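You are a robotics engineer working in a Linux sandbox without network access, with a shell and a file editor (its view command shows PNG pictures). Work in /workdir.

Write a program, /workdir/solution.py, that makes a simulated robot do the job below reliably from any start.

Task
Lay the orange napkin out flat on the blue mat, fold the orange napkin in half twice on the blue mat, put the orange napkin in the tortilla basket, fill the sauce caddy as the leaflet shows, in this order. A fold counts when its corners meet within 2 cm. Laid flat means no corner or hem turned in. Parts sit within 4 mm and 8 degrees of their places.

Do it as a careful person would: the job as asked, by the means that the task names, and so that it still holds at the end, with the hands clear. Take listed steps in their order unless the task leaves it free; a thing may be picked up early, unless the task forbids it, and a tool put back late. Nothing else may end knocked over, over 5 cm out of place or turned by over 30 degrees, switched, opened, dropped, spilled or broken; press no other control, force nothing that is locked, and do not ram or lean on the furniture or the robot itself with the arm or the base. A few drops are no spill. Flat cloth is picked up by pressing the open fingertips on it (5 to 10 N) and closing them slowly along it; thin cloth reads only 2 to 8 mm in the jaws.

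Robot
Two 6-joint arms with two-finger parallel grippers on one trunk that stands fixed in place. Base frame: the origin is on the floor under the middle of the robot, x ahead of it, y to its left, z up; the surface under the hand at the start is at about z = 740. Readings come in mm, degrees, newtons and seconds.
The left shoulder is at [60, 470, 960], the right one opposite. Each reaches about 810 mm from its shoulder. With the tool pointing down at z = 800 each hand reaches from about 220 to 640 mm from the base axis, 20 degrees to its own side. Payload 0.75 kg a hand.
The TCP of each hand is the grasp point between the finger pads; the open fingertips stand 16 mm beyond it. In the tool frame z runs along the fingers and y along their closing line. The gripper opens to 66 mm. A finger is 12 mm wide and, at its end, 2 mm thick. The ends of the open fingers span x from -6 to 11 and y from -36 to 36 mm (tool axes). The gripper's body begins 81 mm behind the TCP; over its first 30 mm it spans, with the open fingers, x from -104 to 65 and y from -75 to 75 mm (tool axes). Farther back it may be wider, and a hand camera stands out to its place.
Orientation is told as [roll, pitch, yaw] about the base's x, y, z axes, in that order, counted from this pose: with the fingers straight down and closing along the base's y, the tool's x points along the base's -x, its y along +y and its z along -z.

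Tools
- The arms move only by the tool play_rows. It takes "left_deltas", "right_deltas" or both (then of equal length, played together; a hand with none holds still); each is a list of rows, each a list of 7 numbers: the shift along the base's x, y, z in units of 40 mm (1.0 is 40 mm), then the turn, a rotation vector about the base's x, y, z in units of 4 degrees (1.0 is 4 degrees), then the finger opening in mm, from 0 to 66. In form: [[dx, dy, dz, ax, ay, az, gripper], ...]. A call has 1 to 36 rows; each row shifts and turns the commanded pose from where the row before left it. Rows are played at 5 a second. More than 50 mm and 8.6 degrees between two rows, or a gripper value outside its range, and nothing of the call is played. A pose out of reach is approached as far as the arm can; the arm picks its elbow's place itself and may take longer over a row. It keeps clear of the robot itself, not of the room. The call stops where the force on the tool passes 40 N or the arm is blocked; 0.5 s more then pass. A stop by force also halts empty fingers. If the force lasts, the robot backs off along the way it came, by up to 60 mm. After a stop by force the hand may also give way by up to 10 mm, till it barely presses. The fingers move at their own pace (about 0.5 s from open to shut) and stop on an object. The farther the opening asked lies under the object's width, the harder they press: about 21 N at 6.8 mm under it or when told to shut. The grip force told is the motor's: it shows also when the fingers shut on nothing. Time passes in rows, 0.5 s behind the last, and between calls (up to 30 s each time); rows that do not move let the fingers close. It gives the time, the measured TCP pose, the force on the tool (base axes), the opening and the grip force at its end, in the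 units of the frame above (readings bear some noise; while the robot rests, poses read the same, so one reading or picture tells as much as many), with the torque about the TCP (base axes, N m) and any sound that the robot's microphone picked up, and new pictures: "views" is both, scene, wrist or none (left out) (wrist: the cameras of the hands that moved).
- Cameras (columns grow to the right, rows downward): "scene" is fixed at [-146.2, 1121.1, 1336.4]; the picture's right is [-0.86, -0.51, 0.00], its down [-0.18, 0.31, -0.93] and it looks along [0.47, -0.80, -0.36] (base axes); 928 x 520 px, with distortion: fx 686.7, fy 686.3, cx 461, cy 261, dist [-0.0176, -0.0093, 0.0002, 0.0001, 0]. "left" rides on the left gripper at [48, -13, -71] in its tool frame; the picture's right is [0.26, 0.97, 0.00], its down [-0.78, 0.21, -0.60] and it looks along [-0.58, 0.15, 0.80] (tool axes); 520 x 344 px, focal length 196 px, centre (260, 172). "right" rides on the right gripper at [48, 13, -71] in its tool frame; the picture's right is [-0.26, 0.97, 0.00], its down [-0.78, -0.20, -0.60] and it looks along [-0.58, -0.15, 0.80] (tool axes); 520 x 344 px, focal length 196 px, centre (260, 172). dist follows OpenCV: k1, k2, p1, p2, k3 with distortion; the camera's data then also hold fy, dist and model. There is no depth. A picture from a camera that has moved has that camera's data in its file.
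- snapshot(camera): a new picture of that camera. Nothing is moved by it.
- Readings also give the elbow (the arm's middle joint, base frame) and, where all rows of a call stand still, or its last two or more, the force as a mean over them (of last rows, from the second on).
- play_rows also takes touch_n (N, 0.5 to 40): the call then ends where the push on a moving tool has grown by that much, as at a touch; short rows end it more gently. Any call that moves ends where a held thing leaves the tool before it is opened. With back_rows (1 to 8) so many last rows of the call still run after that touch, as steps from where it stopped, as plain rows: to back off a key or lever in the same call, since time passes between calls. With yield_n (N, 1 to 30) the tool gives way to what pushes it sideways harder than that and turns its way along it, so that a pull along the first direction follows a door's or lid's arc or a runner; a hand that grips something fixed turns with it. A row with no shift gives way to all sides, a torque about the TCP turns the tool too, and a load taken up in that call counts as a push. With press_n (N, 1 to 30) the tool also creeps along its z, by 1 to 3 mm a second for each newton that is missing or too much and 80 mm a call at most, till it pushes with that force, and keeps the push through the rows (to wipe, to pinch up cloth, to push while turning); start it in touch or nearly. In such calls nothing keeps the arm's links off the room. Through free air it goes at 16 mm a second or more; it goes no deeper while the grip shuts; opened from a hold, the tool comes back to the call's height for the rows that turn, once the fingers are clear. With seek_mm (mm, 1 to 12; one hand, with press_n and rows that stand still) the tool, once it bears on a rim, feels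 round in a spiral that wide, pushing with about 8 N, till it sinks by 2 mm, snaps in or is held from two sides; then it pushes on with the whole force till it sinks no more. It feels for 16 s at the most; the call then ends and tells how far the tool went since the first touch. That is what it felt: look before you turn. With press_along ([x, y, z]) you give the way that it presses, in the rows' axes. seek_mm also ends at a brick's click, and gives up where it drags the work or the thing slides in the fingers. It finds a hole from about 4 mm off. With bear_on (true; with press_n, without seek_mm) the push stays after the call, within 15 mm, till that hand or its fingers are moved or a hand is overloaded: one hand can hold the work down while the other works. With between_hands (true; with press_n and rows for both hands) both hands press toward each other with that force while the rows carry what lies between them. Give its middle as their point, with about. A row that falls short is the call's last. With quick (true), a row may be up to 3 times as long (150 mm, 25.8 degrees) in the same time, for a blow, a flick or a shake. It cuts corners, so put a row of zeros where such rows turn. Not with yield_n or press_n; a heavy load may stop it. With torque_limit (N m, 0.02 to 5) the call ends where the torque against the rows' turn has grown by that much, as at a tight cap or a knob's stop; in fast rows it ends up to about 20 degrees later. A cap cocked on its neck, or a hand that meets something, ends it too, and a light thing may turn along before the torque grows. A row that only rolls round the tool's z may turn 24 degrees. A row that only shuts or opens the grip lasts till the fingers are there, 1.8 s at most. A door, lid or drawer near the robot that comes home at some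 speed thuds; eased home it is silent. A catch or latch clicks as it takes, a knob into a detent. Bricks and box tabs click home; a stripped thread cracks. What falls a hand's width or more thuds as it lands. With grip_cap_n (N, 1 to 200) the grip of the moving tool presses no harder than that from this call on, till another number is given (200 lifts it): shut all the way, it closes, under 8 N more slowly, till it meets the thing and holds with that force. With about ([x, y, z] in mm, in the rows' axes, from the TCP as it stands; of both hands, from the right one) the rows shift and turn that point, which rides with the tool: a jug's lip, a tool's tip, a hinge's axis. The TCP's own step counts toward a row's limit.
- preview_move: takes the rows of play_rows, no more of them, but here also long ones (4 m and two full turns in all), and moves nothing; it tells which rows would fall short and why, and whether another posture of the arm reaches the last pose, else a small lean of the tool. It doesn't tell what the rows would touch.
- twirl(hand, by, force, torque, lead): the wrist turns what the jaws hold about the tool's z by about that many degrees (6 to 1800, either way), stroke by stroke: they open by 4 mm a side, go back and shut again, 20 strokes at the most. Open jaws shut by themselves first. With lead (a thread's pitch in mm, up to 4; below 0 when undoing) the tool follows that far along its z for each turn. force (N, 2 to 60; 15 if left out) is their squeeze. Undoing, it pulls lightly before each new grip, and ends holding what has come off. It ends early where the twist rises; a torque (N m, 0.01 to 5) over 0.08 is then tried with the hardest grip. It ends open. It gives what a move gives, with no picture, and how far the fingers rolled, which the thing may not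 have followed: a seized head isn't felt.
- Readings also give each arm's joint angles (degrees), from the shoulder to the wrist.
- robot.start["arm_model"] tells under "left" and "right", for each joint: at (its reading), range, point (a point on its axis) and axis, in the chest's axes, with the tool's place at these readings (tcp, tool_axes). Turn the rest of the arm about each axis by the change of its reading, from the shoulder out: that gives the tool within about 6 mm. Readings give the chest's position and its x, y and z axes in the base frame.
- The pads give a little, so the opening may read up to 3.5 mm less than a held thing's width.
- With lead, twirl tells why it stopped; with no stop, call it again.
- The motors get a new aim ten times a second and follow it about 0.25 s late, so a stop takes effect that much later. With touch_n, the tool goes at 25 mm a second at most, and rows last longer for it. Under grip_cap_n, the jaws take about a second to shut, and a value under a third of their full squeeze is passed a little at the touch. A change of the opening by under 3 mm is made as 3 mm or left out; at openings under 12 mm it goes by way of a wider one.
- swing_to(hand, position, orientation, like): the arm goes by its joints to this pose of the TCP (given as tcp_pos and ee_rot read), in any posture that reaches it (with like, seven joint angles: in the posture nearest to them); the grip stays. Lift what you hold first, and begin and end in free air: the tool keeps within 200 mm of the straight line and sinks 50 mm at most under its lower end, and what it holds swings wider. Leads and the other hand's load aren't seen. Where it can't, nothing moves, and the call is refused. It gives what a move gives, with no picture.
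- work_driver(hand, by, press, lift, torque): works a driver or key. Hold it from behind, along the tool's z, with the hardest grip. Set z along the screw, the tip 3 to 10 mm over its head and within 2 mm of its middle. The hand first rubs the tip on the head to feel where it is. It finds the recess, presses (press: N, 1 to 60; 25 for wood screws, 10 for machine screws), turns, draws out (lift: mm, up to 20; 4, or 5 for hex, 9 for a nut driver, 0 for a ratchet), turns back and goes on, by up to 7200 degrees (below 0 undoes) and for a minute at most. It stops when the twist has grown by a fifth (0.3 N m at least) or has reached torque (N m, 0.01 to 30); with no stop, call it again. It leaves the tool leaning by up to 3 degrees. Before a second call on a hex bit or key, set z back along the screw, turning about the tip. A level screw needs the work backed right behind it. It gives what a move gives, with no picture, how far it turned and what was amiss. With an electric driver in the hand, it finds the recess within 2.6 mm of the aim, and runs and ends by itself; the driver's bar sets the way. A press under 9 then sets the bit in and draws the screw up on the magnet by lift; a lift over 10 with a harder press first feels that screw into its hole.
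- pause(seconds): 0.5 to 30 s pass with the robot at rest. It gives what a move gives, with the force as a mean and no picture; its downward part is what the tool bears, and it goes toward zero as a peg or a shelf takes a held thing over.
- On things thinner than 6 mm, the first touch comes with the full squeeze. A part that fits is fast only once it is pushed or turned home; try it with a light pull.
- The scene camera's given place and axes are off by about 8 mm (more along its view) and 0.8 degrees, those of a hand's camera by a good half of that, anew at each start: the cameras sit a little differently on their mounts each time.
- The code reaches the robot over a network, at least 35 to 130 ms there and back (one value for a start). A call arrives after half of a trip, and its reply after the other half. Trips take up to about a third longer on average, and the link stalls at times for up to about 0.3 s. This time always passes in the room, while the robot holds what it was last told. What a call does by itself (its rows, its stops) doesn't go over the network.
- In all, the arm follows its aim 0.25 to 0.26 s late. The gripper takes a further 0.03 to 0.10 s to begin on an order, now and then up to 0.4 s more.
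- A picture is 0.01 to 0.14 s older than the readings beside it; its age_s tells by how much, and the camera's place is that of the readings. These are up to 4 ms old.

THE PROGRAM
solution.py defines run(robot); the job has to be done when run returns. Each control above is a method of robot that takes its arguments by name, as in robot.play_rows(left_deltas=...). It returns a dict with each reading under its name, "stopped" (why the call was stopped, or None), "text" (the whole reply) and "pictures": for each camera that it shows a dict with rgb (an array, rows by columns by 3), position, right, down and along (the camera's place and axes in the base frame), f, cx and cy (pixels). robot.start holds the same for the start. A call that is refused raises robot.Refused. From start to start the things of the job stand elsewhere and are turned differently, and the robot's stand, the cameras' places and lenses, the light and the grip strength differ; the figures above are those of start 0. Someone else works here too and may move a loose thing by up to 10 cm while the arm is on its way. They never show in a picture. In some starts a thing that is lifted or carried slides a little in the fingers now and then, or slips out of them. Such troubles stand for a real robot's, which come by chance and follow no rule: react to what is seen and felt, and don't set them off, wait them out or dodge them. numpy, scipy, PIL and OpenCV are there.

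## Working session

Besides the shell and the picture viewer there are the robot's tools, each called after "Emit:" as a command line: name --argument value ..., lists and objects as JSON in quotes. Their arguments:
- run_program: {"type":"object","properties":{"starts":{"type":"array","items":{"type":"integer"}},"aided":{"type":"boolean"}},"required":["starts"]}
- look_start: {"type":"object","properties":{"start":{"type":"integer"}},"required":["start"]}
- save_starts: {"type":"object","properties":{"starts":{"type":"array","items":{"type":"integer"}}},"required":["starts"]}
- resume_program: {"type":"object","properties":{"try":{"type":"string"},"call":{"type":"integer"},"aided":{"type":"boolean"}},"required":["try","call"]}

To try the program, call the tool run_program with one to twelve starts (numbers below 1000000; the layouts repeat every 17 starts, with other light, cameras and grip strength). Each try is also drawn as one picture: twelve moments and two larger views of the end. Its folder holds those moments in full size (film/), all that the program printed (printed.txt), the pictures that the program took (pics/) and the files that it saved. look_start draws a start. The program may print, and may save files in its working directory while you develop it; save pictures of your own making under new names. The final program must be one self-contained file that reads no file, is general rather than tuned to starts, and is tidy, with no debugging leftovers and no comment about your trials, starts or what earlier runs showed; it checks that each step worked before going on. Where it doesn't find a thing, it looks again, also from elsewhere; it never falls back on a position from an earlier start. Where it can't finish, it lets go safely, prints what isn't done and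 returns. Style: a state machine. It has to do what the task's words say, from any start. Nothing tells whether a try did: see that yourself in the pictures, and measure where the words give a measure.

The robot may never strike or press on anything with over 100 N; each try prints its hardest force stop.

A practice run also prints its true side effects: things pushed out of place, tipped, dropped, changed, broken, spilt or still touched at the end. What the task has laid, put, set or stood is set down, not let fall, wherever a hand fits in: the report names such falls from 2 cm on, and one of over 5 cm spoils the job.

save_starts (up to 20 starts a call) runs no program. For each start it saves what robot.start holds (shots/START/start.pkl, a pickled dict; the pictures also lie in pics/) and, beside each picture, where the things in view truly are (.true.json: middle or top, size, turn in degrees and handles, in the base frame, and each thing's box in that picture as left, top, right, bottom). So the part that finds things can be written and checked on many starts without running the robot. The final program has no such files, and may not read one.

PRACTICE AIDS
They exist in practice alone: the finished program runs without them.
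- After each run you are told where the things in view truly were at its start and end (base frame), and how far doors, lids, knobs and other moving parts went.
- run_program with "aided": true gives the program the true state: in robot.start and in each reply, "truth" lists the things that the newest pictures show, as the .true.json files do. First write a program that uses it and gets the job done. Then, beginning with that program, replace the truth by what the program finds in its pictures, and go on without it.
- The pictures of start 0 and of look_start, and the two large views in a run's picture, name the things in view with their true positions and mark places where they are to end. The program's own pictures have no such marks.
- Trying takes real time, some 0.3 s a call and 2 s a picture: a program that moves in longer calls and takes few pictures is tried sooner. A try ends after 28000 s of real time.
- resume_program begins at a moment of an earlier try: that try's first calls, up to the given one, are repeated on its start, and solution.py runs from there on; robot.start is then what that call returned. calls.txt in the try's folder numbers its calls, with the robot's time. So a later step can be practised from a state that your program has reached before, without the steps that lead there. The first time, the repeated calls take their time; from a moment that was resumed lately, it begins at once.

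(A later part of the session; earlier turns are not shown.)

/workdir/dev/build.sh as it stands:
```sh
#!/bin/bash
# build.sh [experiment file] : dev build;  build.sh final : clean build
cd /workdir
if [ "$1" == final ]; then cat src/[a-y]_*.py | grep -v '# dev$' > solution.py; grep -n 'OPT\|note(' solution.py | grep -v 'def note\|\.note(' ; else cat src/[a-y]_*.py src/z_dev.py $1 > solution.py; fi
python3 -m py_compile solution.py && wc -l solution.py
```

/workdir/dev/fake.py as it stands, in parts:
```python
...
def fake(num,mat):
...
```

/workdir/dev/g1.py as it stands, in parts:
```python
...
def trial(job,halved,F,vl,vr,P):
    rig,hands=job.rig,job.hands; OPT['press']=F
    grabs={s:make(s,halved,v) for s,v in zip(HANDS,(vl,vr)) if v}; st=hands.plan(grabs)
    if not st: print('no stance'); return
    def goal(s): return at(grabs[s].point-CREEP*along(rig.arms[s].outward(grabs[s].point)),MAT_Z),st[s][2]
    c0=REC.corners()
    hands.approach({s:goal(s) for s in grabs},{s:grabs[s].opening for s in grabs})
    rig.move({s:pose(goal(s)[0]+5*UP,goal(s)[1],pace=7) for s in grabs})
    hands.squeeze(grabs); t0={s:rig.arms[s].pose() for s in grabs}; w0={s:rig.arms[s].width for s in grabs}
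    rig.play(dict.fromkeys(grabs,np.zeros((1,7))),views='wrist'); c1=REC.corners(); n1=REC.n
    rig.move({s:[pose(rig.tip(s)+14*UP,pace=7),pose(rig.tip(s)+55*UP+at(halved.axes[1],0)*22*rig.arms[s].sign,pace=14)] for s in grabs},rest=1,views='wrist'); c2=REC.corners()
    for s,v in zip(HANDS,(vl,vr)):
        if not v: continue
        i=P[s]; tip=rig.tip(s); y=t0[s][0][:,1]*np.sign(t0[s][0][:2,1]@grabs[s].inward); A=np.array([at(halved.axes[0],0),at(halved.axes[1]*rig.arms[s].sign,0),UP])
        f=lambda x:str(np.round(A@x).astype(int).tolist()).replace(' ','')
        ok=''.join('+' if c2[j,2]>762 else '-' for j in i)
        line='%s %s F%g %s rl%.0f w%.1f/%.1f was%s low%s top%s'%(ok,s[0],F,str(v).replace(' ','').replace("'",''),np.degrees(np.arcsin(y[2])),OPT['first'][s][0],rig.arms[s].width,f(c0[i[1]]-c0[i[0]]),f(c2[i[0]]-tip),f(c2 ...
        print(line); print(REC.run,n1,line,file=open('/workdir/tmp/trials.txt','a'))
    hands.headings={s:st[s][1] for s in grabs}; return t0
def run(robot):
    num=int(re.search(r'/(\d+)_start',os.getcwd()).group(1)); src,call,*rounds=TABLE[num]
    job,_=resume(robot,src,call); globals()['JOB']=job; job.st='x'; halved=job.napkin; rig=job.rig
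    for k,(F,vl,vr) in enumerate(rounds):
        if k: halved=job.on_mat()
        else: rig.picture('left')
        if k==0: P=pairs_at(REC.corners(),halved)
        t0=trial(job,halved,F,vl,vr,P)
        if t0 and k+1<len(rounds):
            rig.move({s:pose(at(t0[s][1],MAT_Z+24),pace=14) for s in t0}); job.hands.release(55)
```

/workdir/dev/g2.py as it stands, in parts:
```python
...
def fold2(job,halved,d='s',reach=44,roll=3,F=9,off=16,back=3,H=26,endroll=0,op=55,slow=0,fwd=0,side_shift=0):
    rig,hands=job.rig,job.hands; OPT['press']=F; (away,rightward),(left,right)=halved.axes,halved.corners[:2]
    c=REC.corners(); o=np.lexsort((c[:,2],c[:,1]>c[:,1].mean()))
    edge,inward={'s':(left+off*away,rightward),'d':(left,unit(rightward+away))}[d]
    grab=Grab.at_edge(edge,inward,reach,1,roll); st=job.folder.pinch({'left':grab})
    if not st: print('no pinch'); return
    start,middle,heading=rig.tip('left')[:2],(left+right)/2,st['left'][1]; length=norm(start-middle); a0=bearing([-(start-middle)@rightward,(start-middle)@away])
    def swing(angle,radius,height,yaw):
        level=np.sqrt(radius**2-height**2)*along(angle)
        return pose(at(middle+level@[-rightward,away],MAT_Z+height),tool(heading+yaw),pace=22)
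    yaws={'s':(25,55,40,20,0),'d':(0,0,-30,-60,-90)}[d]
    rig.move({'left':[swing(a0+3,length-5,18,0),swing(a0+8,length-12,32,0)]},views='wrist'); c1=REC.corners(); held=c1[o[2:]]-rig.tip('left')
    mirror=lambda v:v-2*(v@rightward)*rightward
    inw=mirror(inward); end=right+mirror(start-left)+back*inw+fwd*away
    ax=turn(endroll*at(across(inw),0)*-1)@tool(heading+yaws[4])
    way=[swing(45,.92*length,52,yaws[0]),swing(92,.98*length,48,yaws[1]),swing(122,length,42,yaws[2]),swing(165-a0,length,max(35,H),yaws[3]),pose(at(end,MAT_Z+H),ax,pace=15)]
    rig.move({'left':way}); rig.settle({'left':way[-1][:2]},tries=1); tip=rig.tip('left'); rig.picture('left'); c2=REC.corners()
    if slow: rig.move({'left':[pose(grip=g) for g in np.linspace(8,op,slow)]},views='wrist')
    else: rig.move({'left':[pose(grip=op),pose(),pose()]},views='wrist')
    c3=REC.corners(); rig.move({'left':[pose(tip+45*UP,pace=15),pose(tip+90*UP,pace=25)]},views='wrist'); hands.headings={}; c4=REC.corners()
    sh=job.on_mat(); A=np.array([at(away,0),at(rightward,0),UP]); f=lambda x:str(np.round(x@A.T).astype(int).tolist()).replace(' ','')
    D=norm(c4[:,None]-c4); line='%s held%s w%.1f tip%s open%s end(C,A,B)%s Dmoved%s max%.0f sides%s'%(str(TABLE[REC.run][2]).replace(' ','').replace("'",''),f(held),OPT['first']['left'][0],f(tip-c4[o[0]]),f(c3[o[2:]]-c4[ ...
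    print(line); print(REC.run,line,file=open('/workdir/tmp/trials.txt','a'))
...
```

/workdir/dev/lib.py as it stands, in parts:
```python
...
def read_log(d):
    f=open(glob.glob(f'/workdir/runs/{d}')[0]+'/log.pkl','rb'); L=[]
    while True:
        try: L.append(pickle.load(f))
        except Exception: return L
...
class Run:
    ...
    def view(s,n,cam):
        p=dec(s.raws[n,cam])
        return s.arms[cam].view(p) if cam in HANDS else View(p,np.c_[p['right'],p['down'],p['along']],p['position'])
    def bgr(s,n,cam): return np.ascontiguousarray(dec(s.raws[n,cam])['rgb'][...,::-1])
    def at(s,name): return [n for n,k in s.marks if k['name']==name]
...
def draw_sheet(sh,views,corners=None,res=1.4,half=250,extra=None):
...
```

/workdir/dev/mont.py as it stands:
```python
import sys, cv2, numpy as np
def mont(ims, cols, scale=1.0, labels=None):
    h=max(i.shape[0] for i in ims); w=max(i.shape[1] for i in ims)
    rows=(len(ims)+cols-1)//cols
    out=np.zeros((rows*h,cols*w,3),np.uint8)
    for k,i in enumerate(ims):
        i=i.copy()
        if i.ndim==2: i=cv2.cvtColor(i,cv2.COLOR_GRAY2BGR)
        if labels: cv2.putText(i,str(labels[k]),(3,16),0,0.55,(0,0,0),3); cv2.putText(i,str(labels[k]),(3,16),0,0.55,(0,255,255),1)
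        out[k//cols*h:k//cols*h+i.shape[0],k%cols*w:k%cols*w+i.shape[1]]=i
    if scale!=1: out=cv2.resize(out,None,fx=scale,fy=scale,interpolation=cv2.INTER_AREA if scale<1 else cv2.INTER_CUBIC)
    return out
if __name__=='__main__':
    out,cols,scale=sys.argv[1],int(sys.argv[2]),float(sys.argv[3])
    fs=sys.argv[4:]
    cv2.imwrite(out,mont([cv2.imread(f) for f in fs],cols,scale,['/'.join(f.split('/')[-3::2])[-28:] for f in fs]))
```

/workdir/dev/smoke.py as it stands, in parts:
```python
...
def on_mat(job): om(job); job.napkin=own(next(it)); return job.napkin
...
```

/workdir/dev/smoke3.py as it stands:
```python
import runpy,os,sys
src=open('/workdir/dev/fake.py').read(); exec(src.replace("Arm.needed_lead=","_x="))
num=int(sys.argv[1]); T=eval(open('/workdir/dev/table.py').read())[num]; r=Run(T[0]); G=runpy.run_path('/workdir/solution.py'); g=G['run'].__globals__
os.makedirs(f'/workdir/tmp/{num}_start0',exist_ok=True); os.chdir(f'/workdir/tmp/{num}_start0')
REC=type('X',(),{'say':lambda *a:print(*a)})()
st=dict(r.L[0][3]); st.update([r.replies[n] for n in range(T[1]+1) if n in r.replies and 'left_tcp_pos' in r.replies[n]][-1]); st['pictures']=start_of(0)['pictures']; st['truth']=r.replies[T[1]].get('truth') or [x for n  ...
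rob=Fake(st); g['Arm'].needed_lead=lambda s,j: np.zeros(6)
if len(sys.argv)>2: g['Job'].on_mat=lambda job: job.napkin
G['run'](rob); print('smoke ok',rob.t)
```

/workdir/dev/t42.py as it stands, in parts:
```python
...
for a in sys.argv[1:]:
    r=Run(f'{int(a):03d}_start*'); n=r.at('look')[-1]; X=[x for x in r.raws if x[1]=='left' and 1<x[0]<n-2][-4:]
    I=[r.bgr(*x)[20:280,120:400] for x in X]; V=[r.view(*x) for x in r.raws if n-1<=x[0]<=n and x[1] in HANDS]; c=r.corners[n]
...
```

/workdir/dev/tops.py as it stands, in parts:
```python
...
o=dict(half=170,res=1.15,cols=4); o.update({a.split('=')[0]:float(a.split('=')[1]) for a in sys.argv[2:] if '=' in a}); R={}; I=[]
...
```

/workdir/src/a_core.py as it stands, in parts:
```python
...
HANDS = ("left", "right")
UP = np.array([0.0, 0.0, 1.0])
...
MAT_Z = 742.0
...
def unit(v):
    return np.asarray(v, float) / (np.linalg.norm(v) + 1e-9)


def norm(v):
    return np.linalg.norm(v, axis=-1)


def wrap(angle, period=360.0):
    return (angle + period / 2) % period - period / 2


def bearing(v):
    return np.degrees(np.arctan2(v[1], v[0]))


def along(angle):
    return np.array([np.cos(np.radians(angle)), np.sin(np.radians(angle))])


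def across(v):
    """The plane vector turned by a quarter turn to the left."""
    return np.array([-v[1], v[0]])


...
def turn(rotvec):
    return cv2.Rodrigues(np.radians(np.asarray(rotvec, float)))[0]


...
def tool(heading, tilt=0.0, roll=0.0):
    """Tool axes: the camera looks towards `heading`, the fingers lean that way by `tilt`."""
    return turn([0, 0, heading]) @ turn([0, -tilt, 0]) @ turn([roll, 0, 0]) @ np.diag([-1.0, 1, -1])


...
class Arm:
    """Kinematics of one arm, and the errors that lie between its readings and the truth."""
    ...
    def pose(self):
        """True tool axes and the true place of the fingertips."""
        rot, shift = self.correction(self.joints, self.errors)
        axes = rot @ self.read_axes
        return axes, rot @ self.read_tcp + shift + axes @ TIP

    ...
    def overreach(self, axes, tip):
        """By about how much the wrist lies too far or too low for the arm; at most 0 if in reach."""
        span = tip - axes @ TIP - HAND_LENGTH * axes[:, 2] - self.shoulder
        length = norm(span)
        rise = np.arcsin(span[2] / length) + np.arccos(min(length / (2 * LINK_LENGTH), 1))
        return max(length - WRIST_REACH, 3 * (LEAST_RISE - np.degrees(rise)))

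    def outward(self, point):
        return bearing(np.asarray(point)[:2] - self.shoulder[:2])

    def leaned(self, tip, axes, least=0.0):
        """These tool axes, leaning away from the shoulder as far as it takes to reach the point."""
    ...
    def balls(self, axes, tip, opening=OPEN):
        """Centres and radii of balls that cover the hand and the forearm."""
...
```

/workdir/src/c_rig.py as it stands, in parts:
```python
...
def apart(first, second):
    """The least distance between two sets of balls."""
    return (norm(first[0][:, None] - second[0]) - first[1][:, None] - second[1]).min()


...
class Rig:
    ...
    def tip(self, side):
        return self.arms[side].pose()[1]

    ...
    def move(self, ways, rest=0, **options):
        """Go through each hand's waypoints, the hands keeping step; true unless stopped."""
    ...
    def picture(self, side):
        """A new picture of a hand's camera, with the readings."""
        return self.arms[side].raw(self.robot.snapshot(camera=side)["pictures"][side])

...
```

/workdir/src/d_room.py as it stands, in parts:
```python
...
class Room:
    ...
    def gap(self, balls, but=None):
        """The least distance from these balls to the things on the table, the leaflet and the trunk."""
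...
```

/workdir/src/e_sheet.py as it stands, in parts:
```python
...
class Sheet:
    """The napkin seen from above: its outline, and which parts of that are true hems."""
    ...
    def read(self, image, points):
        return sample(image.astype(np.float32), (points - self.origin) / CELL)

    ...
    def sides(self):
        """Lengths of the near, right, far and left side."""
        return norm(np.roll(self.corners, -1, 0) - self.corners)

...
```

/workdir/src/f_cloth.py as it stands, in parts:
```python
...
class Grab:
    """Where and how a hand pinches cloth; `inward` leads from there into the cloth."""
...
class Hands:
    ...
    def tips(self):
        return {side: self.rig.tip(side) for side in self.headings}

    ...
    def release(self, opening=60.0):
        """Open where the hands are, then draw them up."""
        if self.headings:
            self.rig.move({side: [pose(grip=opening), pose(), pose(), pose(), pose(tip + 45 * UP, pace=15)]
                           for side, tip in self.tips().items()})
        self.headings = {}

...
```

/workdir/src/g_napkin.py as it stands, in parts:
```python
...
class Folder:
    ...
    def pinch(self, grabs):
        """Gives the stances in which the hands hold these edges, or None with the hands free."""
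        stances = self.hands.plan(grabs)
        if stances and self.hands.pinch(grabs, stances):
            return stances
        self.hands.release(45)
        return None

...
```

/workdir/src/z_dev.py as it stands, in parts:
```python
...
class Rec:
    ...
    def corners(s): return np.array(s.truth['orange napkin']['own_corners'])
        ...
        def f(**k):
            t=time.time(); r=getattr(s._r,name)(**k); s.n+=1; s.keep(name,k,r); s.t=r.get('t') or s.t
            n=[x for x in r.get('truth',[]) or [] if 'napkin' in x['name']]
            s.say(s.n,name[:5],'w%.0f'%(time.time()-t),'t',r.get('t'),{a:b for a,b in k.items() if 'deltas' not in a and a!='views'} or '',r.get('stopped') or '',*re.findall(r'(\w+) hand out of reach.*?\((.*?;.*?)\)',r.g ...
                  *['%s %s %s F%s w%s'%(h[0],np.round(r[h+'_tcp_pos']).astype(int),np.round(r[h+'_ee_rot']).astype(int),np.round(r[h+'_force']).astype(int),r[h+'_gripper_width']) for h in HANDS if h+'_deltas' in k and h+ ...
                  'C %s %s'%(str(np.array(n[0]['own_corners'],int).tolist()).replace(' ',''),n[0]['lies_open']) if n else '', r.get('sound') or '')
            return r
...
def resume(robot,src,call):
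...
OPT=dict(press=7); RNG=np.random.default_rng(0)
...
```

View /workdir/tmp/a.png

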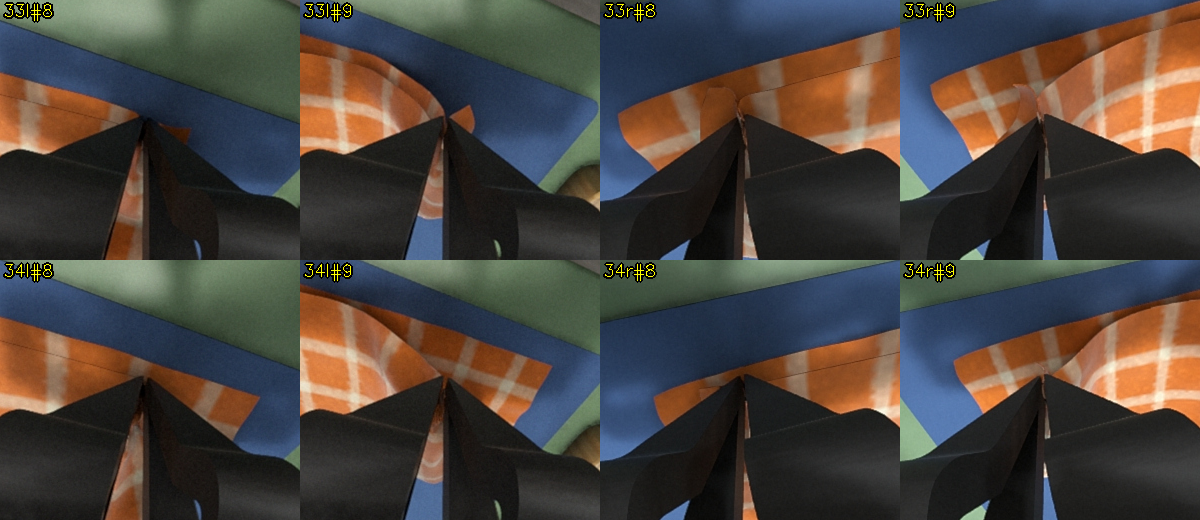

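```bash
cd /workdir; cat > dev/t43.py <<'E'
exec(open('/workdir/dev/fake.py').read())
job=fake(48,np.array([435,-25,0.])); room=job.hands.room; A=job.rig.arms
for x0,y0 in((280,-18),(280,-40),(310,-40)):
  for near,far in(HANDS,HANDS[::-1]):
    res=[]
    for hn,hf in itertools.product((0,180),(0,180)):
        best=None
        for tn,tf in itertools.product(range(0,45,5),range(-25,30,5)):   # lean of the fingers towards +x
            B=[];ok=True
            for s,h,t,p in((near,hn,tn,[x0+3,y0,742]),(far,hf,tf,[x0+132,y0,742])):
                ax=tool(h,t if h==0 else -t); p=np.array(p,float); ok&=A[s].overreach(ax,p)<0 and abs(wrap(h-A[s].outward(p)))<150; B.append(A[s].balls(ax,p,46)); ok&=room.gap(B[-1])>10 and B[-1][0][:14,2].min()>742+35
            if ok and apart(*B)>15:
                c=tn**2+tf**2
                if best is None or c<best[0]: best=(c,tn,tf,round(apart(*B)))
        res.append((hn,hf,best and best[1:]))
    print(x0,y0,near,res)
E
python3 dev/t43.py; grep -h "^7 \|^5 \|^4 " runs/033_start48/dev.txt | cut -c1-220
```

```text
280 -18 left [(0, 0, (15, 0, 15)), (0, 180, None), (180, 0, (5, -5, 23)), (180, 180, (25, -5, 15))]
280 -18 right [(0, 0, (30, 10, 25)), (0, 180, None), (180, 0, (15, 10, 19)), (180, 180, None)]
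280 -40 left [(0, 0, (15, 0, 15)), (0, 180, (35, -15, 25)), (180, 0, (5, -5, 23)), (180, 180, (0, -15, 15))]
280 -40 right [(0, 0, (35, 15, 21)), (0, 180, None), (180, 0, (20, 15, 23)), (180, 180, None)]
310 -40 left [(0, 0, (15, 0, 15)), (0, 180, (40, -5, 18)), (180, 0, (5, -5, 23)), (180, 180, (25, -5, 15))]
310 -40 right [(0, 0, None), (0, 180, None), (180, 0, (25, 25, 22)), (180, 180, None)]
4 play_ w29 t 183.2 {'press_n': 12, 'press_along': [0, 0, -1]}  l [278  88 758] [1 0 1] F[-3 -1 12] w1.9 r [ 303 -115  760] [-2 -1 10] F[-2 -2 11] w4.1 C [[279,-128,746],[282,-166,743],[264,104,743],[270,98,756]] 0.48 
5 play_ w11 t 184.4 {'press_n': 11, 'press_along': [0, 0, -1]}  l [278  88 758] [1 0 2] F[-1 -1 12] w1.9 r [ 303 -115  760] [-2 -1 10] F[-1 -2 12] w4.1 C [[278,-127,745],[282,-166,743],[264,104,743],[270,98,756]] 0.48 
7 play_ w8 t 186.7 {'press_n': 2, 'press_along': [0, 0, -1]}  l [277  88 758] [1 0 2] F[-2  0  4] w1.9 r [ 303 -112  760] [-2 -1 10] F[1 2 3] w2.7 C [[277,-122,748],[282,-166,743],[263,104,743],[270,99,756]] 0.48 
```

```bash
cd /workdir; cat > dev/g3.py <<'E'
# second fold by lifting the spine
TABLE=eval(open('/workdir/dev/table.py').read())
def fold2(job,halved,inset=5,op=46,F=8,tilt=22,back=14,dy=0,H=150,endH=16,endroll=20,run=150,pace=22):
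    rig,hands=job.rig,job.hands; OPT['press']=F; (away,rightward),K=halved.axes,halved.corners
    c=REC.corners(); o=np.lexsort((c[:,2],c[:,1]>c[:,1].mean())); heading=bearing(away)
    near=lambda p: halved.outline[norm(halved.outline-p).argmin()]
    P={'left':near(K[:2].mean(0))+inset*away+dy*rightward,'right':near(K[2:].mean(0))-back*away+dy*rightward}
    grabs={s:Grab(P[s],rightward,op) for s in HANDS}; AX={'left':tool(heading,tilt),'right':rig.arms['right'].leaned(at(P['right'],MAT_Z),tool(heading,0))}
    AX['right']=tool(heading,[t for t in range(0,30,2) if rig.arms['right'].overreach(tool(heading,t),at(P['right'],MAT_Z))<0][0])
    st={s:(0,heading,AX[s]) for s in HANDS}
    if not hands.pinch(grabs,st): print('no pinch',[rig.arms[s].width for s in HANDS]); hands.release(); return
    A=np.array([at(away,0),at(rightward,0),UP]); f=lambda x:str(np.round(x@A.T).astype(int).tolist()).replace(' ','')
    T=hands.tips(); rig.picture('left'); c1=REC.corners()
    def both(right,z,roll=0,pace=pace): return {s:pose(at(T[s][:2]+right*rightward,MAT_Z+z),turn(roll*at(away,0))@AX[s],pace=pace) for s in HANDS}
    def go(*W,**k): rig.move({s:[w[s] for w in W] for s in HANDS},**k)
    go(both(0,H),both(85,H),rest=2,views='both'); c2=REC.corners(); tip=rig.tip('left')
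    go(both(85-.2*run,H-35),both(85-.6*run,62),both(85-run,endH,endroll,14),rest=1); rig.picture('left')
    T=hands.tips(); rig.move({s:[pose(grip=40),pose(),pose(T[s]+45*UP,pace=15)] for s in HANDS},views='wrist'); hands.headings={}; c4=REC.corners()
    sh=job.on_mat(); D=norm(c4[:,None]-c4)
    line='%s pinch(D,C,A,B)%s hang%s end(C,A,B)%s max%.0f sides%s'%(str(TABLE[REC.run][2]).replace(' ','').replace("'",''),f((c1-c)[o]),f(c2[o]-tip),f(c4[o[1:]]-c4[o[0]]),D.max(),sh.sides().round())
    print(line); print(REC.run,line,file=open('/workdir/tmp/trials.txt','a'))
def run(robot):
    num=int(re.search(r'/(\d+)_start',os.getcwd()).group(1)); src,call,k=TABLE[num]
    job,_=resume(robot,src,call); globals()['JOB']=job; job.st='x'; job.rig.picture('left')
    fold2(job,job.napkin,**k)
E
cat > dev/table.py <<'E'
{35:('027_start48',100,dict()),
}
E
dev/build.sh dev/g3.py; python3 dev/smoke3.py 35 x; grep -v "^==" tmp/35_start0/dev.txt | cut -c1-170; sed -i '$d' tmp/trials.txt; python3 - <<'E'
import numpy as np
exec(open('/workdir/dev/lib.py').read())
print(turn([20,0,0])@tool(0)[:,2])
E
```

```text
2511 solution.py
{} pinch(D,C,A,B)[[0,0,0],[0,0,0],[0,0,0],[0,0,0]] hang[[-5,65,-149],[-3,63,-133],[-5,-232,-149],[-1,-226,-147]] end(C,A,B)[[2,-2,16],[0,-297,0],[5,-291,2]] max297 sides[294. 148. 294. 138.]
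smoke ok 22.400000000000002
1 snaps w0 t None {'camera': 'left'}   
2 play_ w0 t 4.3   r [403 -17 766] [-3  0  8] F[-4 -3 -2] w46.0 C [[285,-164,759],[283,-166,743],[263,130,743],[268,125,745]] 0.5 
   miss {'r': [-2.6, 0.3, -8.0]}
   !! gap arms 10 room 45
3 play_ w0 t 8.8   l [274 -12 760] [  1 -21   2] F[-1  0 -3] w46.0 C [[285,-164,759],[283,-166,743],[263,130,743],[268,125,745]] 0.5 
   miss {'l': [-1.7, -1.7, -14.8]}
4 play_ w0 t 9.5   l [275 -11 762] [  3 -23   2] F[-1  0 -3] w46.0 r [406 -17 761] [-4 -1  8] F[-4 -3 -2] w46.0 C [[285,-164,759],[283,-166,743],[263,130,743],[268,125,74
5 play_ w0 t 13.0 {'press_n': 8, 'press_along': [0, 0, -1]}  l [275 -11 762] [  3 -23   2] F[-1  0 -3] w1.5 r [406 -17 761] [-4 -1  8] F[-4 -3 -2] w1.5 C [[285,-164,759],
6 play_ w0 t 14.3   l [275 -11 788] [  3 -23   2] F[-1  0 -3] w1.5 r [406 -17 789] [-4 -1  8] F[-4 -3 -2] w1.5 C [[285,-164,759],[283,-166,743],[263,130,743],[268,125,745
   miss {'l': [-0.0, 0.1, 11.9], 'r': [-0.1, -0.0, 13.9]}
7 snaps w0 t None {'camera': 'left'}   
8 play_ w0 t 17.4   l [280 -95 905] [ -3 -24   5] F[-1  0 -3] w1.5 r [ 413 -102  907] [-4 -1  8] F[-4 -3 -2] w1.5 C [[285,-164,759],[283,-166,743],[263,130,743],[268,125,
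9 play_ w0 t 20.7   l [272  48 775] [ 24 -21  -6] F[-1  0 -3] w1.5 r [398  43 767] [17 -2  9] F[-4 -3 -2] w1.5 C [[285,-164,759],[283,-166,743],[263,130,743],[268,125,745
10 snaps w0 t None {'camera': 'left'}   
11 play_ w0 t 22.4   l [271  48 820] [ 24 -21  -6] F[-1  0 -3] w40.0 r [399  43 812] [16 -2  8] F[-4 -3 -2] w40.0 C [[285,-164,759],[283,-166,743],[263,130,743],[268,125,
[ 0.   0.3 -0.9]
```

```bash
cd /workdir; cat > dev/table.py <<'E'
{35:('027_start48',100,dict(tilt=26,endroll=0,endH=22)),
}
E
dev/build.sh dev/g3.py; cat > dev/t44.py <<'E'
"hand pictures and the last top view of spine trials"
exec(open('/workdir/dev/lib.py').read())
rows=[]
for a in sys.argv[1:]:
    r=Run(f'{int(a):03d}_start*'); n=r.at('look')[-1]; X=[x for x in r.raws if 1<x[0]<n-2]
    I=[]
    for x in X[-8:]:
        im=r.bgr(*x); I.append(cv2.resize(im[0:300,60:460],(320,240)) if x[1]!='scene' else cv2.resize(im[150:330,380:620],(320,240))); cv2.putText(I[-1],f'{a} {x[1][0]}{x[0]}',(2,14),0,0.5,(0,255,255),1)
    V=[r.view(*x) for x in r.raws if n-1<=x[0]<=n and x[1] in HANDS]; c=r.corners[n]
    sh=Sheet(V,r.mat,half=300); sh=Sheet(V,sh.middle,half=260); im=draw_sheet(sh,V,c,res=1,half=160)[40:280]; I.append(im); I+=[im*0]*(-len(I)%4)
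    rows+=[np.hstack(I[i:i+4]) for i in range(0,len(I),4)]
cv2.imwrite('/workdir/tmp/a.png',np.vstack(rows))
E
```

```text
2511 solution.py
```

Emit:
resume_program --try "027_start48" --call 100 --aided true

```text
start 48: the program ran to its end; ended at 209 s after 18 calls; force stops 0; side effects: none; picture: runs/035_start48/film.png
truly, at the start (base frame, mm): orange napkin middle [622.0, 322.0, 756.0], its own corners [[569.0, 413.0, 745.0], [580.0, 281.0, 742.0], [669.0, 308.0, 773.0], [667.0, 412.0, 741.0]], 31% lying open; blue mat top [435.0, -25.0, 742.0], turned -90.0 degrees; tortilla basket top [397.0, 309.0, 745.0], turned -87.0 degrees; sauce caddy middle [605.0, -408.0, 770.0], turned -80.0 degrees; red sauce bottle middle [401.0, -324.0, 801.0], turned 94.0 degrees; green sauce bottle middle [449.0, -409.0, 801.0], turned -45.0 degrees; yellow sauce bottle middle [478.0, -518.0, 801.0], turned 147.0 degrees; salt shaker middle [392.0, -569.0, 774.0], turned 9.0 degrees; pepper shaker middle [386.0, -476.0, 774.0], turned -60.0 degrees; chili shaker middle [346.0, -308.0, 774.0], turned -84.0 degrees; tortilla basket middle [397.0, 309.0, 757.0], turned -87.0 degrees; sauce caddy leaflet middle [802.0, -230.0, 873.0], turned -90.0 degrees
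truly, at the end (base frame, mm): orange napkin middle [346.0, 3.0, 748.0], its own corners [[301.0, -79.0, 760.0], [300.0, -81.0, 743.0], [284.0, -82.0, 745.0], [281.0, -67.0, 743.0]], 25% lying open; blue mat top [435.0, -25.0, 742.0], turned -90.0 degrees; tortilla basket top [397.0, 309.0, 745.0], turned -87.0 degrees; sauce caddy middle [605.0, -408.0, 770.0], turned -80.0 degrees; red sauce bottle middle [401.0, -324.0, 801.0], turned 94.0 degrees; green sauce bottle middle [449.0, -409.0, 801.0], turned -45.0 degrees; yellow sauce bottle middle [478.0, -518.0, 801.0], turned 147.0 degrees; salt shaker middle [392.0, -569.0, 774.0], turned 9.0 degrees; pepper shaker middle [386.0, -476.0, 774.0], turned -60.0 degrees; chili shaker middle [346.0, -308.0, 774.0], turned -84.0 degrees; tortilla basket middle [397.0, 309.0, 757.0], turned -87.0 degrees
{tilt:26,endroll:0,endH:22} pinch(D,C,A,B)[[0,-17,0],[6,-19,-3],[-3,12,0],[6,10,1]] hang[[10,6,-138],[14,20,-133],[-7,16,-140],[-5,-15,-131]] end(C,A,B)[[1,-2,17],[-16,0,2],[-18,-15,0]] max29 sides[148. 153. 130. 152.]
```

```bash
cd /workdir; python3 dev/t44.py 35
```

```text
(no output)
```

View /workdir/tmp/a.png

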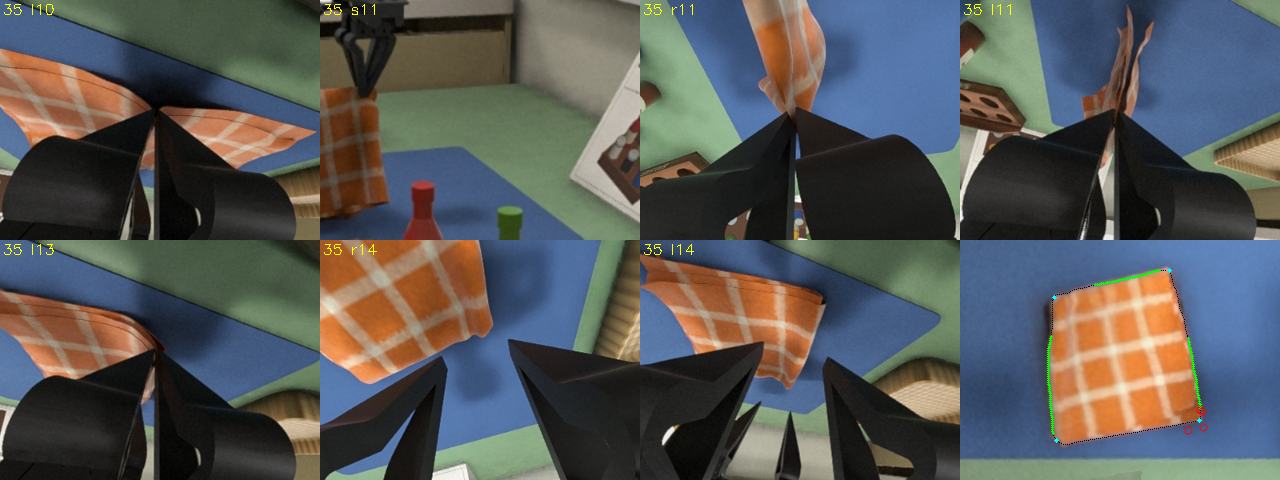

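```bash
cd /workdir; cat > dev/t45.py <<'E'
exec(open('/workdir/dev/lib.py').read())
r=Run(f'{int(sys.argv[1]):03d}_start*'); c=r.corners[1]; o=np.lexsort((c[:,2],c[:,1]>c[:,1].mean())); D,A=c[o[0],:2],c[o[2],:2]; rw=unit(D-A); aw=across(rw); S=(A+D)/2
for n in sorted(r.poses):
    if 'left_tcp_pos' in r.replies[n] and n>1: print(n,*[f"{h[0]} {np.r_[(r.poses[n][h][1][:2]-S)@np.array([aw,rw]).T,r.poses[n][h][1][2]-742]} roll {np.degrees(np.arcsin(r.poses[n][h][0][2,1])):.1f} w{r.replies[n][h+'_gripper_width']}" for h in HANDS],((r.corners[n][o,:2]-S)@np.array([aw,rw]).T).round().astype(int).tolist())
E
python3 dev/t45.py 35; python3 dev/tops.py 027 48#97 34#132 50#151 47#261 46#146,266 48#323 cols=4 res=1.1
```

```text
2 l [ 6.4 -0.5 17.5] roll -0.1 w45.9 r [ 76.4 133.9 291.9] roll -0.2 w65.9 [[0, 148], [2, 146], [0, -148], [5, -143]]
3 l [ 6.1 -0.9 15.9] roll -0.0 w45.9 r [135.8   4.4  20.2] roll -0.0 w45.9 [[0, 148], [2, 146], [0, -148], [5, -143]]
4 l [ 6.6 -1.3  7. ] roll -0.1 w45.9 r [134.5   4.7   4.4] roll 0.2 w45.9 [[0, 148], [2, 146], [0, -148], [5, -143]]
5 l [ 7.  -1.9  2.3] roll -0.0 w7.0 r [136.1   3.3   3.4] roll 0.4 w8.1 [[2, 138], [10, 136], [-1, -141], [13, -136]]
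6 l [ 7.  -1.9  2.3] roll -0.0 w7.0 r [136.8   2.6   3.3] roll 0.5 w8.1 [[2, 137], [10, 135], [-1, -141], [13, -136]]
7 l [ 6.9 -1.8  2.4] roll -0.0 w6.8 r [136.6   2.8   3.4] roll 0.4 w7.8 [[2, 137], [10, 135], [-1, -141], [13, -136]]
8 l [ 6.8 -1.7  2.4] roll -0.0 w6.5 r [136.5   2.7   3.4] roll 0.4 w7.8 [[2, 137], [10, 135], [-1, -141], [13, -136]]
9 l [ 6.2 -2.2 21.7] roll -0.2 w1.9 r [136.4   1.2  20.1] roll 0.3 w6.8 [[0, 131], [8, 128], [-3, -136], [11, -133]]
11 l [  7.7  82.4 150. ] roll -3.9 w1.9 r [135.9  86.4 150. ] roll 0.3 w1.9 [[18, 88], [22, 103], [0, 98], [2, 67]]
12 l [  7.3 -62.4  28.8] roll -1.3 w1.9 r [135.1 -65.6  20.9] roll 8.2 w1.9 [[24, 65], [25, 62], [8, 65], [5, 49]]
14 l [  6.9 -66.1  67.1] roll -0.2 w39.7 r [135.8 -65.2  65.7] roll 9.3 w40.0 [[23, 65], [24, 63], [7, 65], [5, 49]]
15 l [  92.  -165.5  292. ] roll -0.4 w65.9 r [135.8 -64.7  66.5] roll 9.2 w40.0 [[23, 65], [24, 63], [7, 65], [5, 49]]
16 l [  92.5 -165.2  292.3] roll -0.4 w65.9 r [ 78.4 134.4 293.3] roll 0.1 w65.9 [[23, 65], [24, 63], [7, 65], [5, 49]]
```

View /workdir/tmp/a.png

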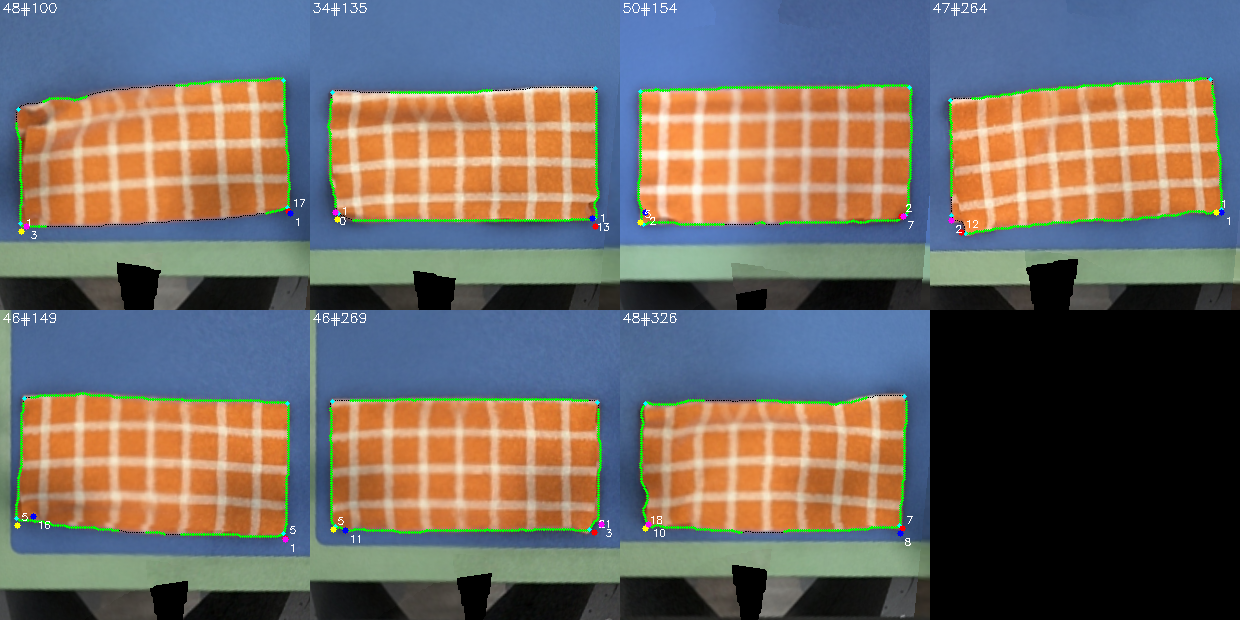

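```bash
cd /workdir; python3 dev/ev.py 027 35 36 46 47 50 40 41 | cut -c1-330 | grep -v "^  fold_twice\|^  put_"; cat > dev/t46.py <<'E'
exec(open('/workdir/dev/lib.py').read())
E=[]
for d in sorted(glob.glob('/workdir/runs/027_*')):
    L=read_log(d.split('/')[-1]); A={h:Arm(h,L[0][3]) for h in HANDS}
    for n,name,k,r in L:
        if name=='mark' and k['name']=='pinch' and k['k']=='N' and k['n']==0:
            a=A[HANDS[k['s']=='r']]; o=along(a.outward(k['_point'])); e=k['_pose'][1][:2]-k['_point']; E.append([norm(k['_point']-a.shoulder[:2]),k['F'],e@o,e@across(o)*a.sign,k['_pose'][1][2]-742,k['rl']])
E=np.array(E)
for lo,hi in((0,450),(450,530),(530,590),(590,800)):
    m=(E[:,0]>lo)&(E[:,0]<=hi); print(lo,m.sum(),'out,side,z',np.median(E[m,2:5],0),E[m,2:5].std(0))
E
python3 dev/t46.py
```

```text
--- 35 [30:0] ONE lN+ [46:18] hem0 lN+ rN+ T240 [62:37] hem146 lS- rS+ lS+ T252 sh [83:91] hem288 lS+ rS- rS- rS- UNTAKEN [102:90] hem278 lE+ rE- rE- rE- UNTAKEN [121:90] hem268 lN+ rN+ T239 [135:76] hem252 lE+ rE+ T248 sh 
  [149:77] hem276 lN+ rN+ T235 [163:80] hem292 lE+ rE+ T269 [179:96] hem294 lE+ rE+ T266 [192:96] hem292 lE+ rE+ T268 sh [209:96] hem286 lE+ rE+ T268 [222:93] hem286 lE+ rE+ T269 sh [236:94] ONE rN+ 
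  [247:38] hem86 lN+ rN+ T242 [261:79] hem294 lE+ rE+ T268 [277:96] hem294 lS+ rS+ T270 sh
--- 36 [30:0] ONE lN+ [43:16] hem0 lN+ rN+ T168 sh [61:30] hem66 lN+ rN+ T188 [77:35] hem102 lN+ rN+ T264 sh [94:29] hem124 lE+ rE+ T139 [110:40] hem0 lN+ rN+ T165 [126:38] ONE rN+ [140:11] hem46 lN+ rN+ T213 sh 
  [155:26] hem0 lN+ rN+ T255 sh [170:35] hem100 lN+ rN- rN+ T237 [190:28] hem70 lN+ rN+ T206 sh [207:28] hem86 lN+ rN+ T246 [223:24] ONE rN+ [234:10] hem0 lN+ rN+ T189 sh [251:22] hem0 lN+ rN+ T262 
  [267:38] hem26 lN+ rN+ T263
--- 46 [30:0] ONE lN+ [44:21] hem78 lN+ rN+ T226 [60:32] hem116 lS+ rS+ T174 [75:60] hem186 lN+ rN+ T255 [94:82] hem294 lS+ rS- rS- rS- UNTAKEN [110:82] hem292 lE+ rE- rE+ T270 sh [133:96] 
  fold_once#136 lE+ rE+ [146:48 h21] 
  [256:95] 
  fold_once#259 lS+ rS+ [266:47 h13] 
--- 47 [200:0] ONE lN+ [216:29] hem106 lN+ rN+ T236 [232:50] hem240 lE+ rE+ T263 [248:94] 
  fold_once#251 lE+ rE+ [261:48 h18] 
  check_basket#296 [296:25 b17] N[2,-16] 
  check_basket#306 [306:24 b15] [308:0] ONE lN+ [325:32] hem102 lE- rE+ lE+ T152 sh
--- 50 [30:0] ONE lN+ [43:24] hem142 lN+ rN+ T196 [56:60] hem268 lE+ rE+ SLIP [71:42] hem170 lN+ rN+ T261 sh [88:55] hem308 lE+ rE+ T270 [101:74] hem294 lS+ rS+ T271 [117:98] 
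  fold_once#120 lS- rS+ lS- lS+ [141:51 h32] N[-17,0][-6,-5] [151:50 h12] 
  [227:28] hem90 lN+ rN+ T255 [243:23] hem94 lN+ rN+ T244 [256:22] hem50 lN+ rN+ T256 [272:23] hem108 lN+ rN+ T239 [285:22] hem102 lN+ rN+ T261 [301:26] ONE lN+
--- 40 [219:0] ONE lN+ [235:32] hem0 lN+ rN+ T235 sh [252:54] hem248 lE+ rE+ T239 sh [266:94] hem268 lE+ rE+ T255 sh [281:87] hem274 lE+ rE- rE- rE- UNTAKEN [303:87] hem270 lE+ rE- rE- rE- UNTAKEN 
  [322:88] hem252 lE+ rE+ T258 sh [339:87] hem298 lS+ rS+ T271 sh
--- 41 [281:0] ONE lN+ [295:28] hem128 lN+ rN+ T210 [308:24] hem92 lN+ rN+ T136 sh [325:23] hem0 lN+ rN+ T254 [341:27] hem0 lN+ rN+ T216 [357:23] hem120 lE+ rE+ T178
0 3 out,side,z [ 1.  -2.3  7.1] [1.6 2.1 1. ]
450 13 out,side,z [-0.1 -0.2  3.5] [3.2 2.2 1.6]
530 22 out,side,z [ 0.4 -0.   2.2] [1.8 3.8 1.4]
590 78 out,side,z [ 1.6 -1.5  4.1] [2.4 4.6 1.7]
```

```bash
cd /workdir; grep -h "== look" runs/027_start35/dev.txt | cut -c9-250 | sed -n '8,20p'; python3 dev/tops.py 027 35#179,192,209,222,277 40#266,281,339 36#61,77,94,110,126,170,190,223 cols=4 half=190 res=1.3
```

```text
st=spread area=77.4 sides=[235.3,287.3,251.1,285.6] blunt=[10.0,8.4,4.5,5.1] hem=[1.0,1.0,1.0,1.0,0.3,0.7,1.0,0.7] C[[294,26,747],[294,-149,752],[565,-148,752],[576,83,746]] P[175,231,271,288,322,365] o0.78
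st=spread area=80.5 sides=[292.4,256.4,266.9,258.6] blunt=[2.8,5.7,5.7,19.1] hem=[1.0,1.0,1.0,0.2,0.3,0.0,0.9,1.0] C[[313,142,747],[529,106,754],[559,-152,752],[315,-151,747]] P[219,244,260,293,334,383] o0.81
st=spread area=96.1 sides=[285.6,296.8,295.1,294.9] blunt=[7.6,4.1,1.8,1.1] hem=[1.0,1.0,0.1,1.0,1.0,1.0,1.0,1.0] C[[561,130,746],[272,119,752],[271,-169,743],[560,-162,749]] P[288,289,289,292,402,417] o0.99
st=spread area=95.9 sides=[285.3,293.5,296.9,299.0] blunt=[8.9,2.5,5.4,3.9] hem=[1.0,1.0,0.2,1.0,1.0,1.0,1.0,1.0] C[[558,127,749],[272,113,751],[274,-174,743],[560,-159,755]] P[286,286,286,287,396,414] o0.98
st=spread area=95.6 sides=[287.1,296.3,292.1,298.7] blunt=[9.2,4.2,6.1,3.6] hem=[1.0,1.0,0.2,1.0,1.0,1.0,1.0,1.0] C[[560,128,749],[276,111,751],[282,-178,743],[571,-153,757]] P[281,285,289,290,396,413] o0.97
st=spread area=93.3 sides=[277.8,294.3,290.4,297.0] blunt=[10.2,4.6,3.6,2.7] hem=[1.0,1.0,0.1,1.0,1.0,1.0,1.0,1.0] C[[559,125,749],[275,113,751],[279,-167,743],[565,-157,753]] P[280,282,284,286,396,405] o0.94
st=spread area=94.5 sides=[287.0,296.3,289.5,297.3] blunt=[9.6,5.2,6.0,3.4] hem=[1.0,1.0,0.1,1.0,1.0,1.0,1.0,1.0] C[[557,127,749],[274,112,751],[285,-175,743],[573,-152,757]] P[279,283,287,289,399,406] o0.96
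st=spread area=38.3 sides=[65.5,322.0,61.5,329.5] blunt=[6.7,16.8,3.3,25.0] hem=[0.8,1.0,0.2,0.0,0.0,0.0,0.0,0.4] C[[367,-10,742],[268,-21,743],[469,20,765],[583,-177,754]] P[100,106,205,228,273,352] o0.41
st=spread area=78.9 sides=[288.8,286.2,259.6,222.3] blunt=[6.6,1.6,10.1,6.2] hem=[1.0,1.0,1.0,1.0,0.9,0.2,0.6,1.0] C[[300,-117,747],[566,-133,766],[557,125,770],[372,166,749]] P[189,258,266,292,353,356] o0.8
st=spread area=96.1 sides=[287.0,296.9,293.0,295.2] blunt=[1.3,5.3,1.9,4.1] hem=[1.0,1.0,1.0,1.0,1.0,1.0,1.0,0.3] C[[565,-156,745],[271,-148,743],[274,141,743],[564,136,743]] P[289,290,292,294,408,416] o0.98
```

View /workdir/tmp/a.png

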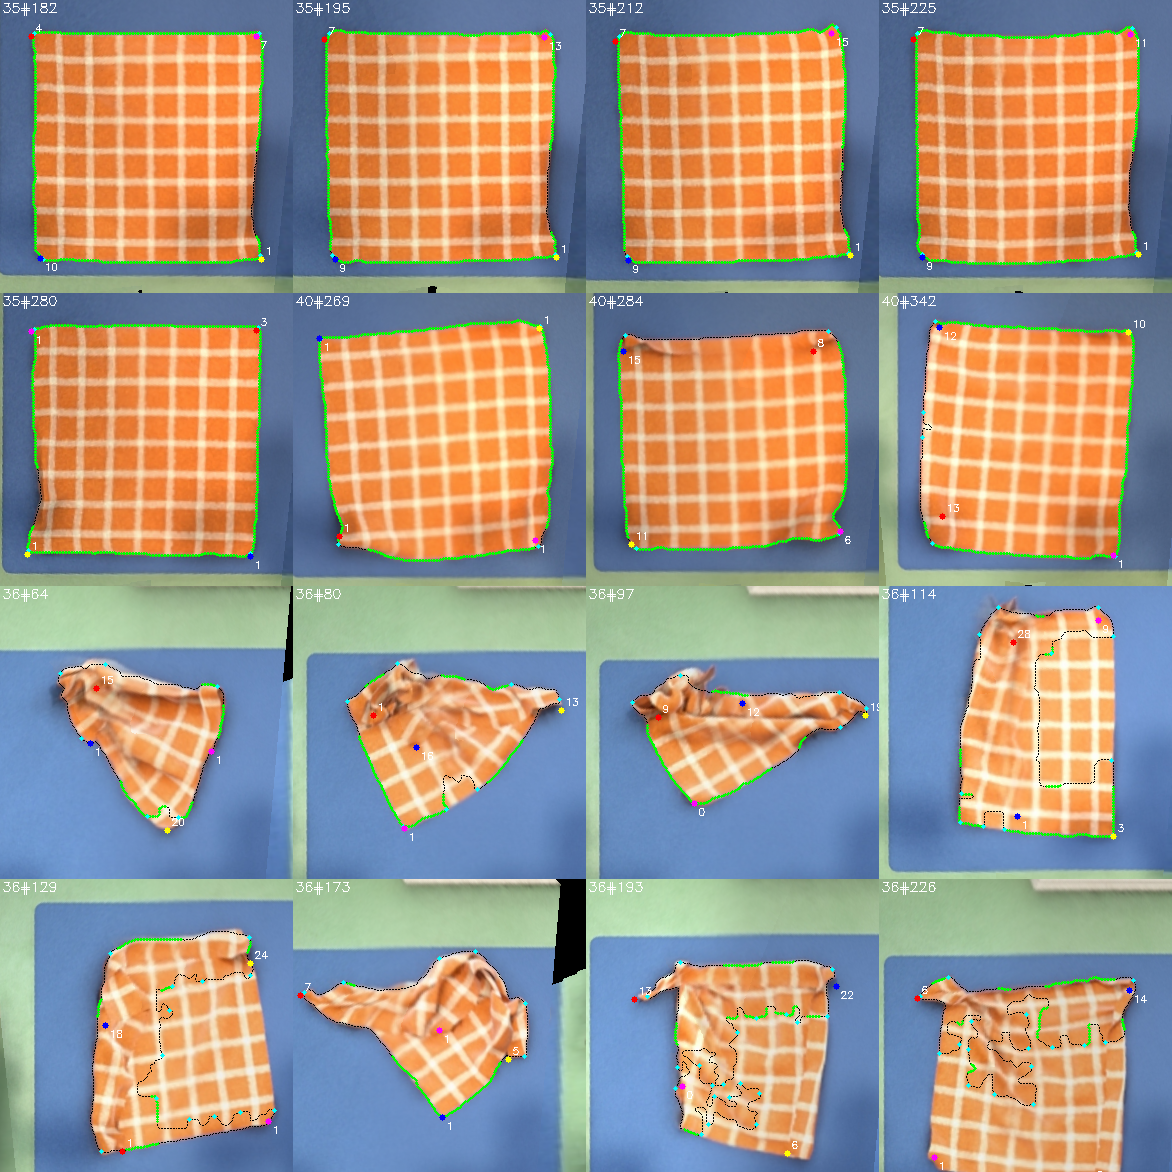

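```bash
cd /workdir; python3 dev/tops.py 027 41#295,308,325,341 41#357 50#213,227,243 50#256,272,285,301 34#210,229,246,276 cols=4 half=190 res=1.3; grep -n "basket\|straw" src/h_things.py | head -20
```

```text
277:# ---------------------------------------------------------------- finding the leaflet and the basket
305:def find_basket(views):
306:    """The basket's x, y and turn, by the square of straw that it makes on the table; or None."""
313:        straw = (green - blue > 0.45 * (red - blue)) & (green > 1.15 * blue) & (red > 1.05 * green)
314:        votes += view.sees(pixels) * (1.0 * straw - (is_table(colour) | is_mat(colour)))
327:def basket_posts(basket):
328:    """Rows of x, y, radius and top that cover the basket's rim."""
332:    return [[x, y, 6, BASKET_TOP] for x, y in placed(basket, rim)]
```

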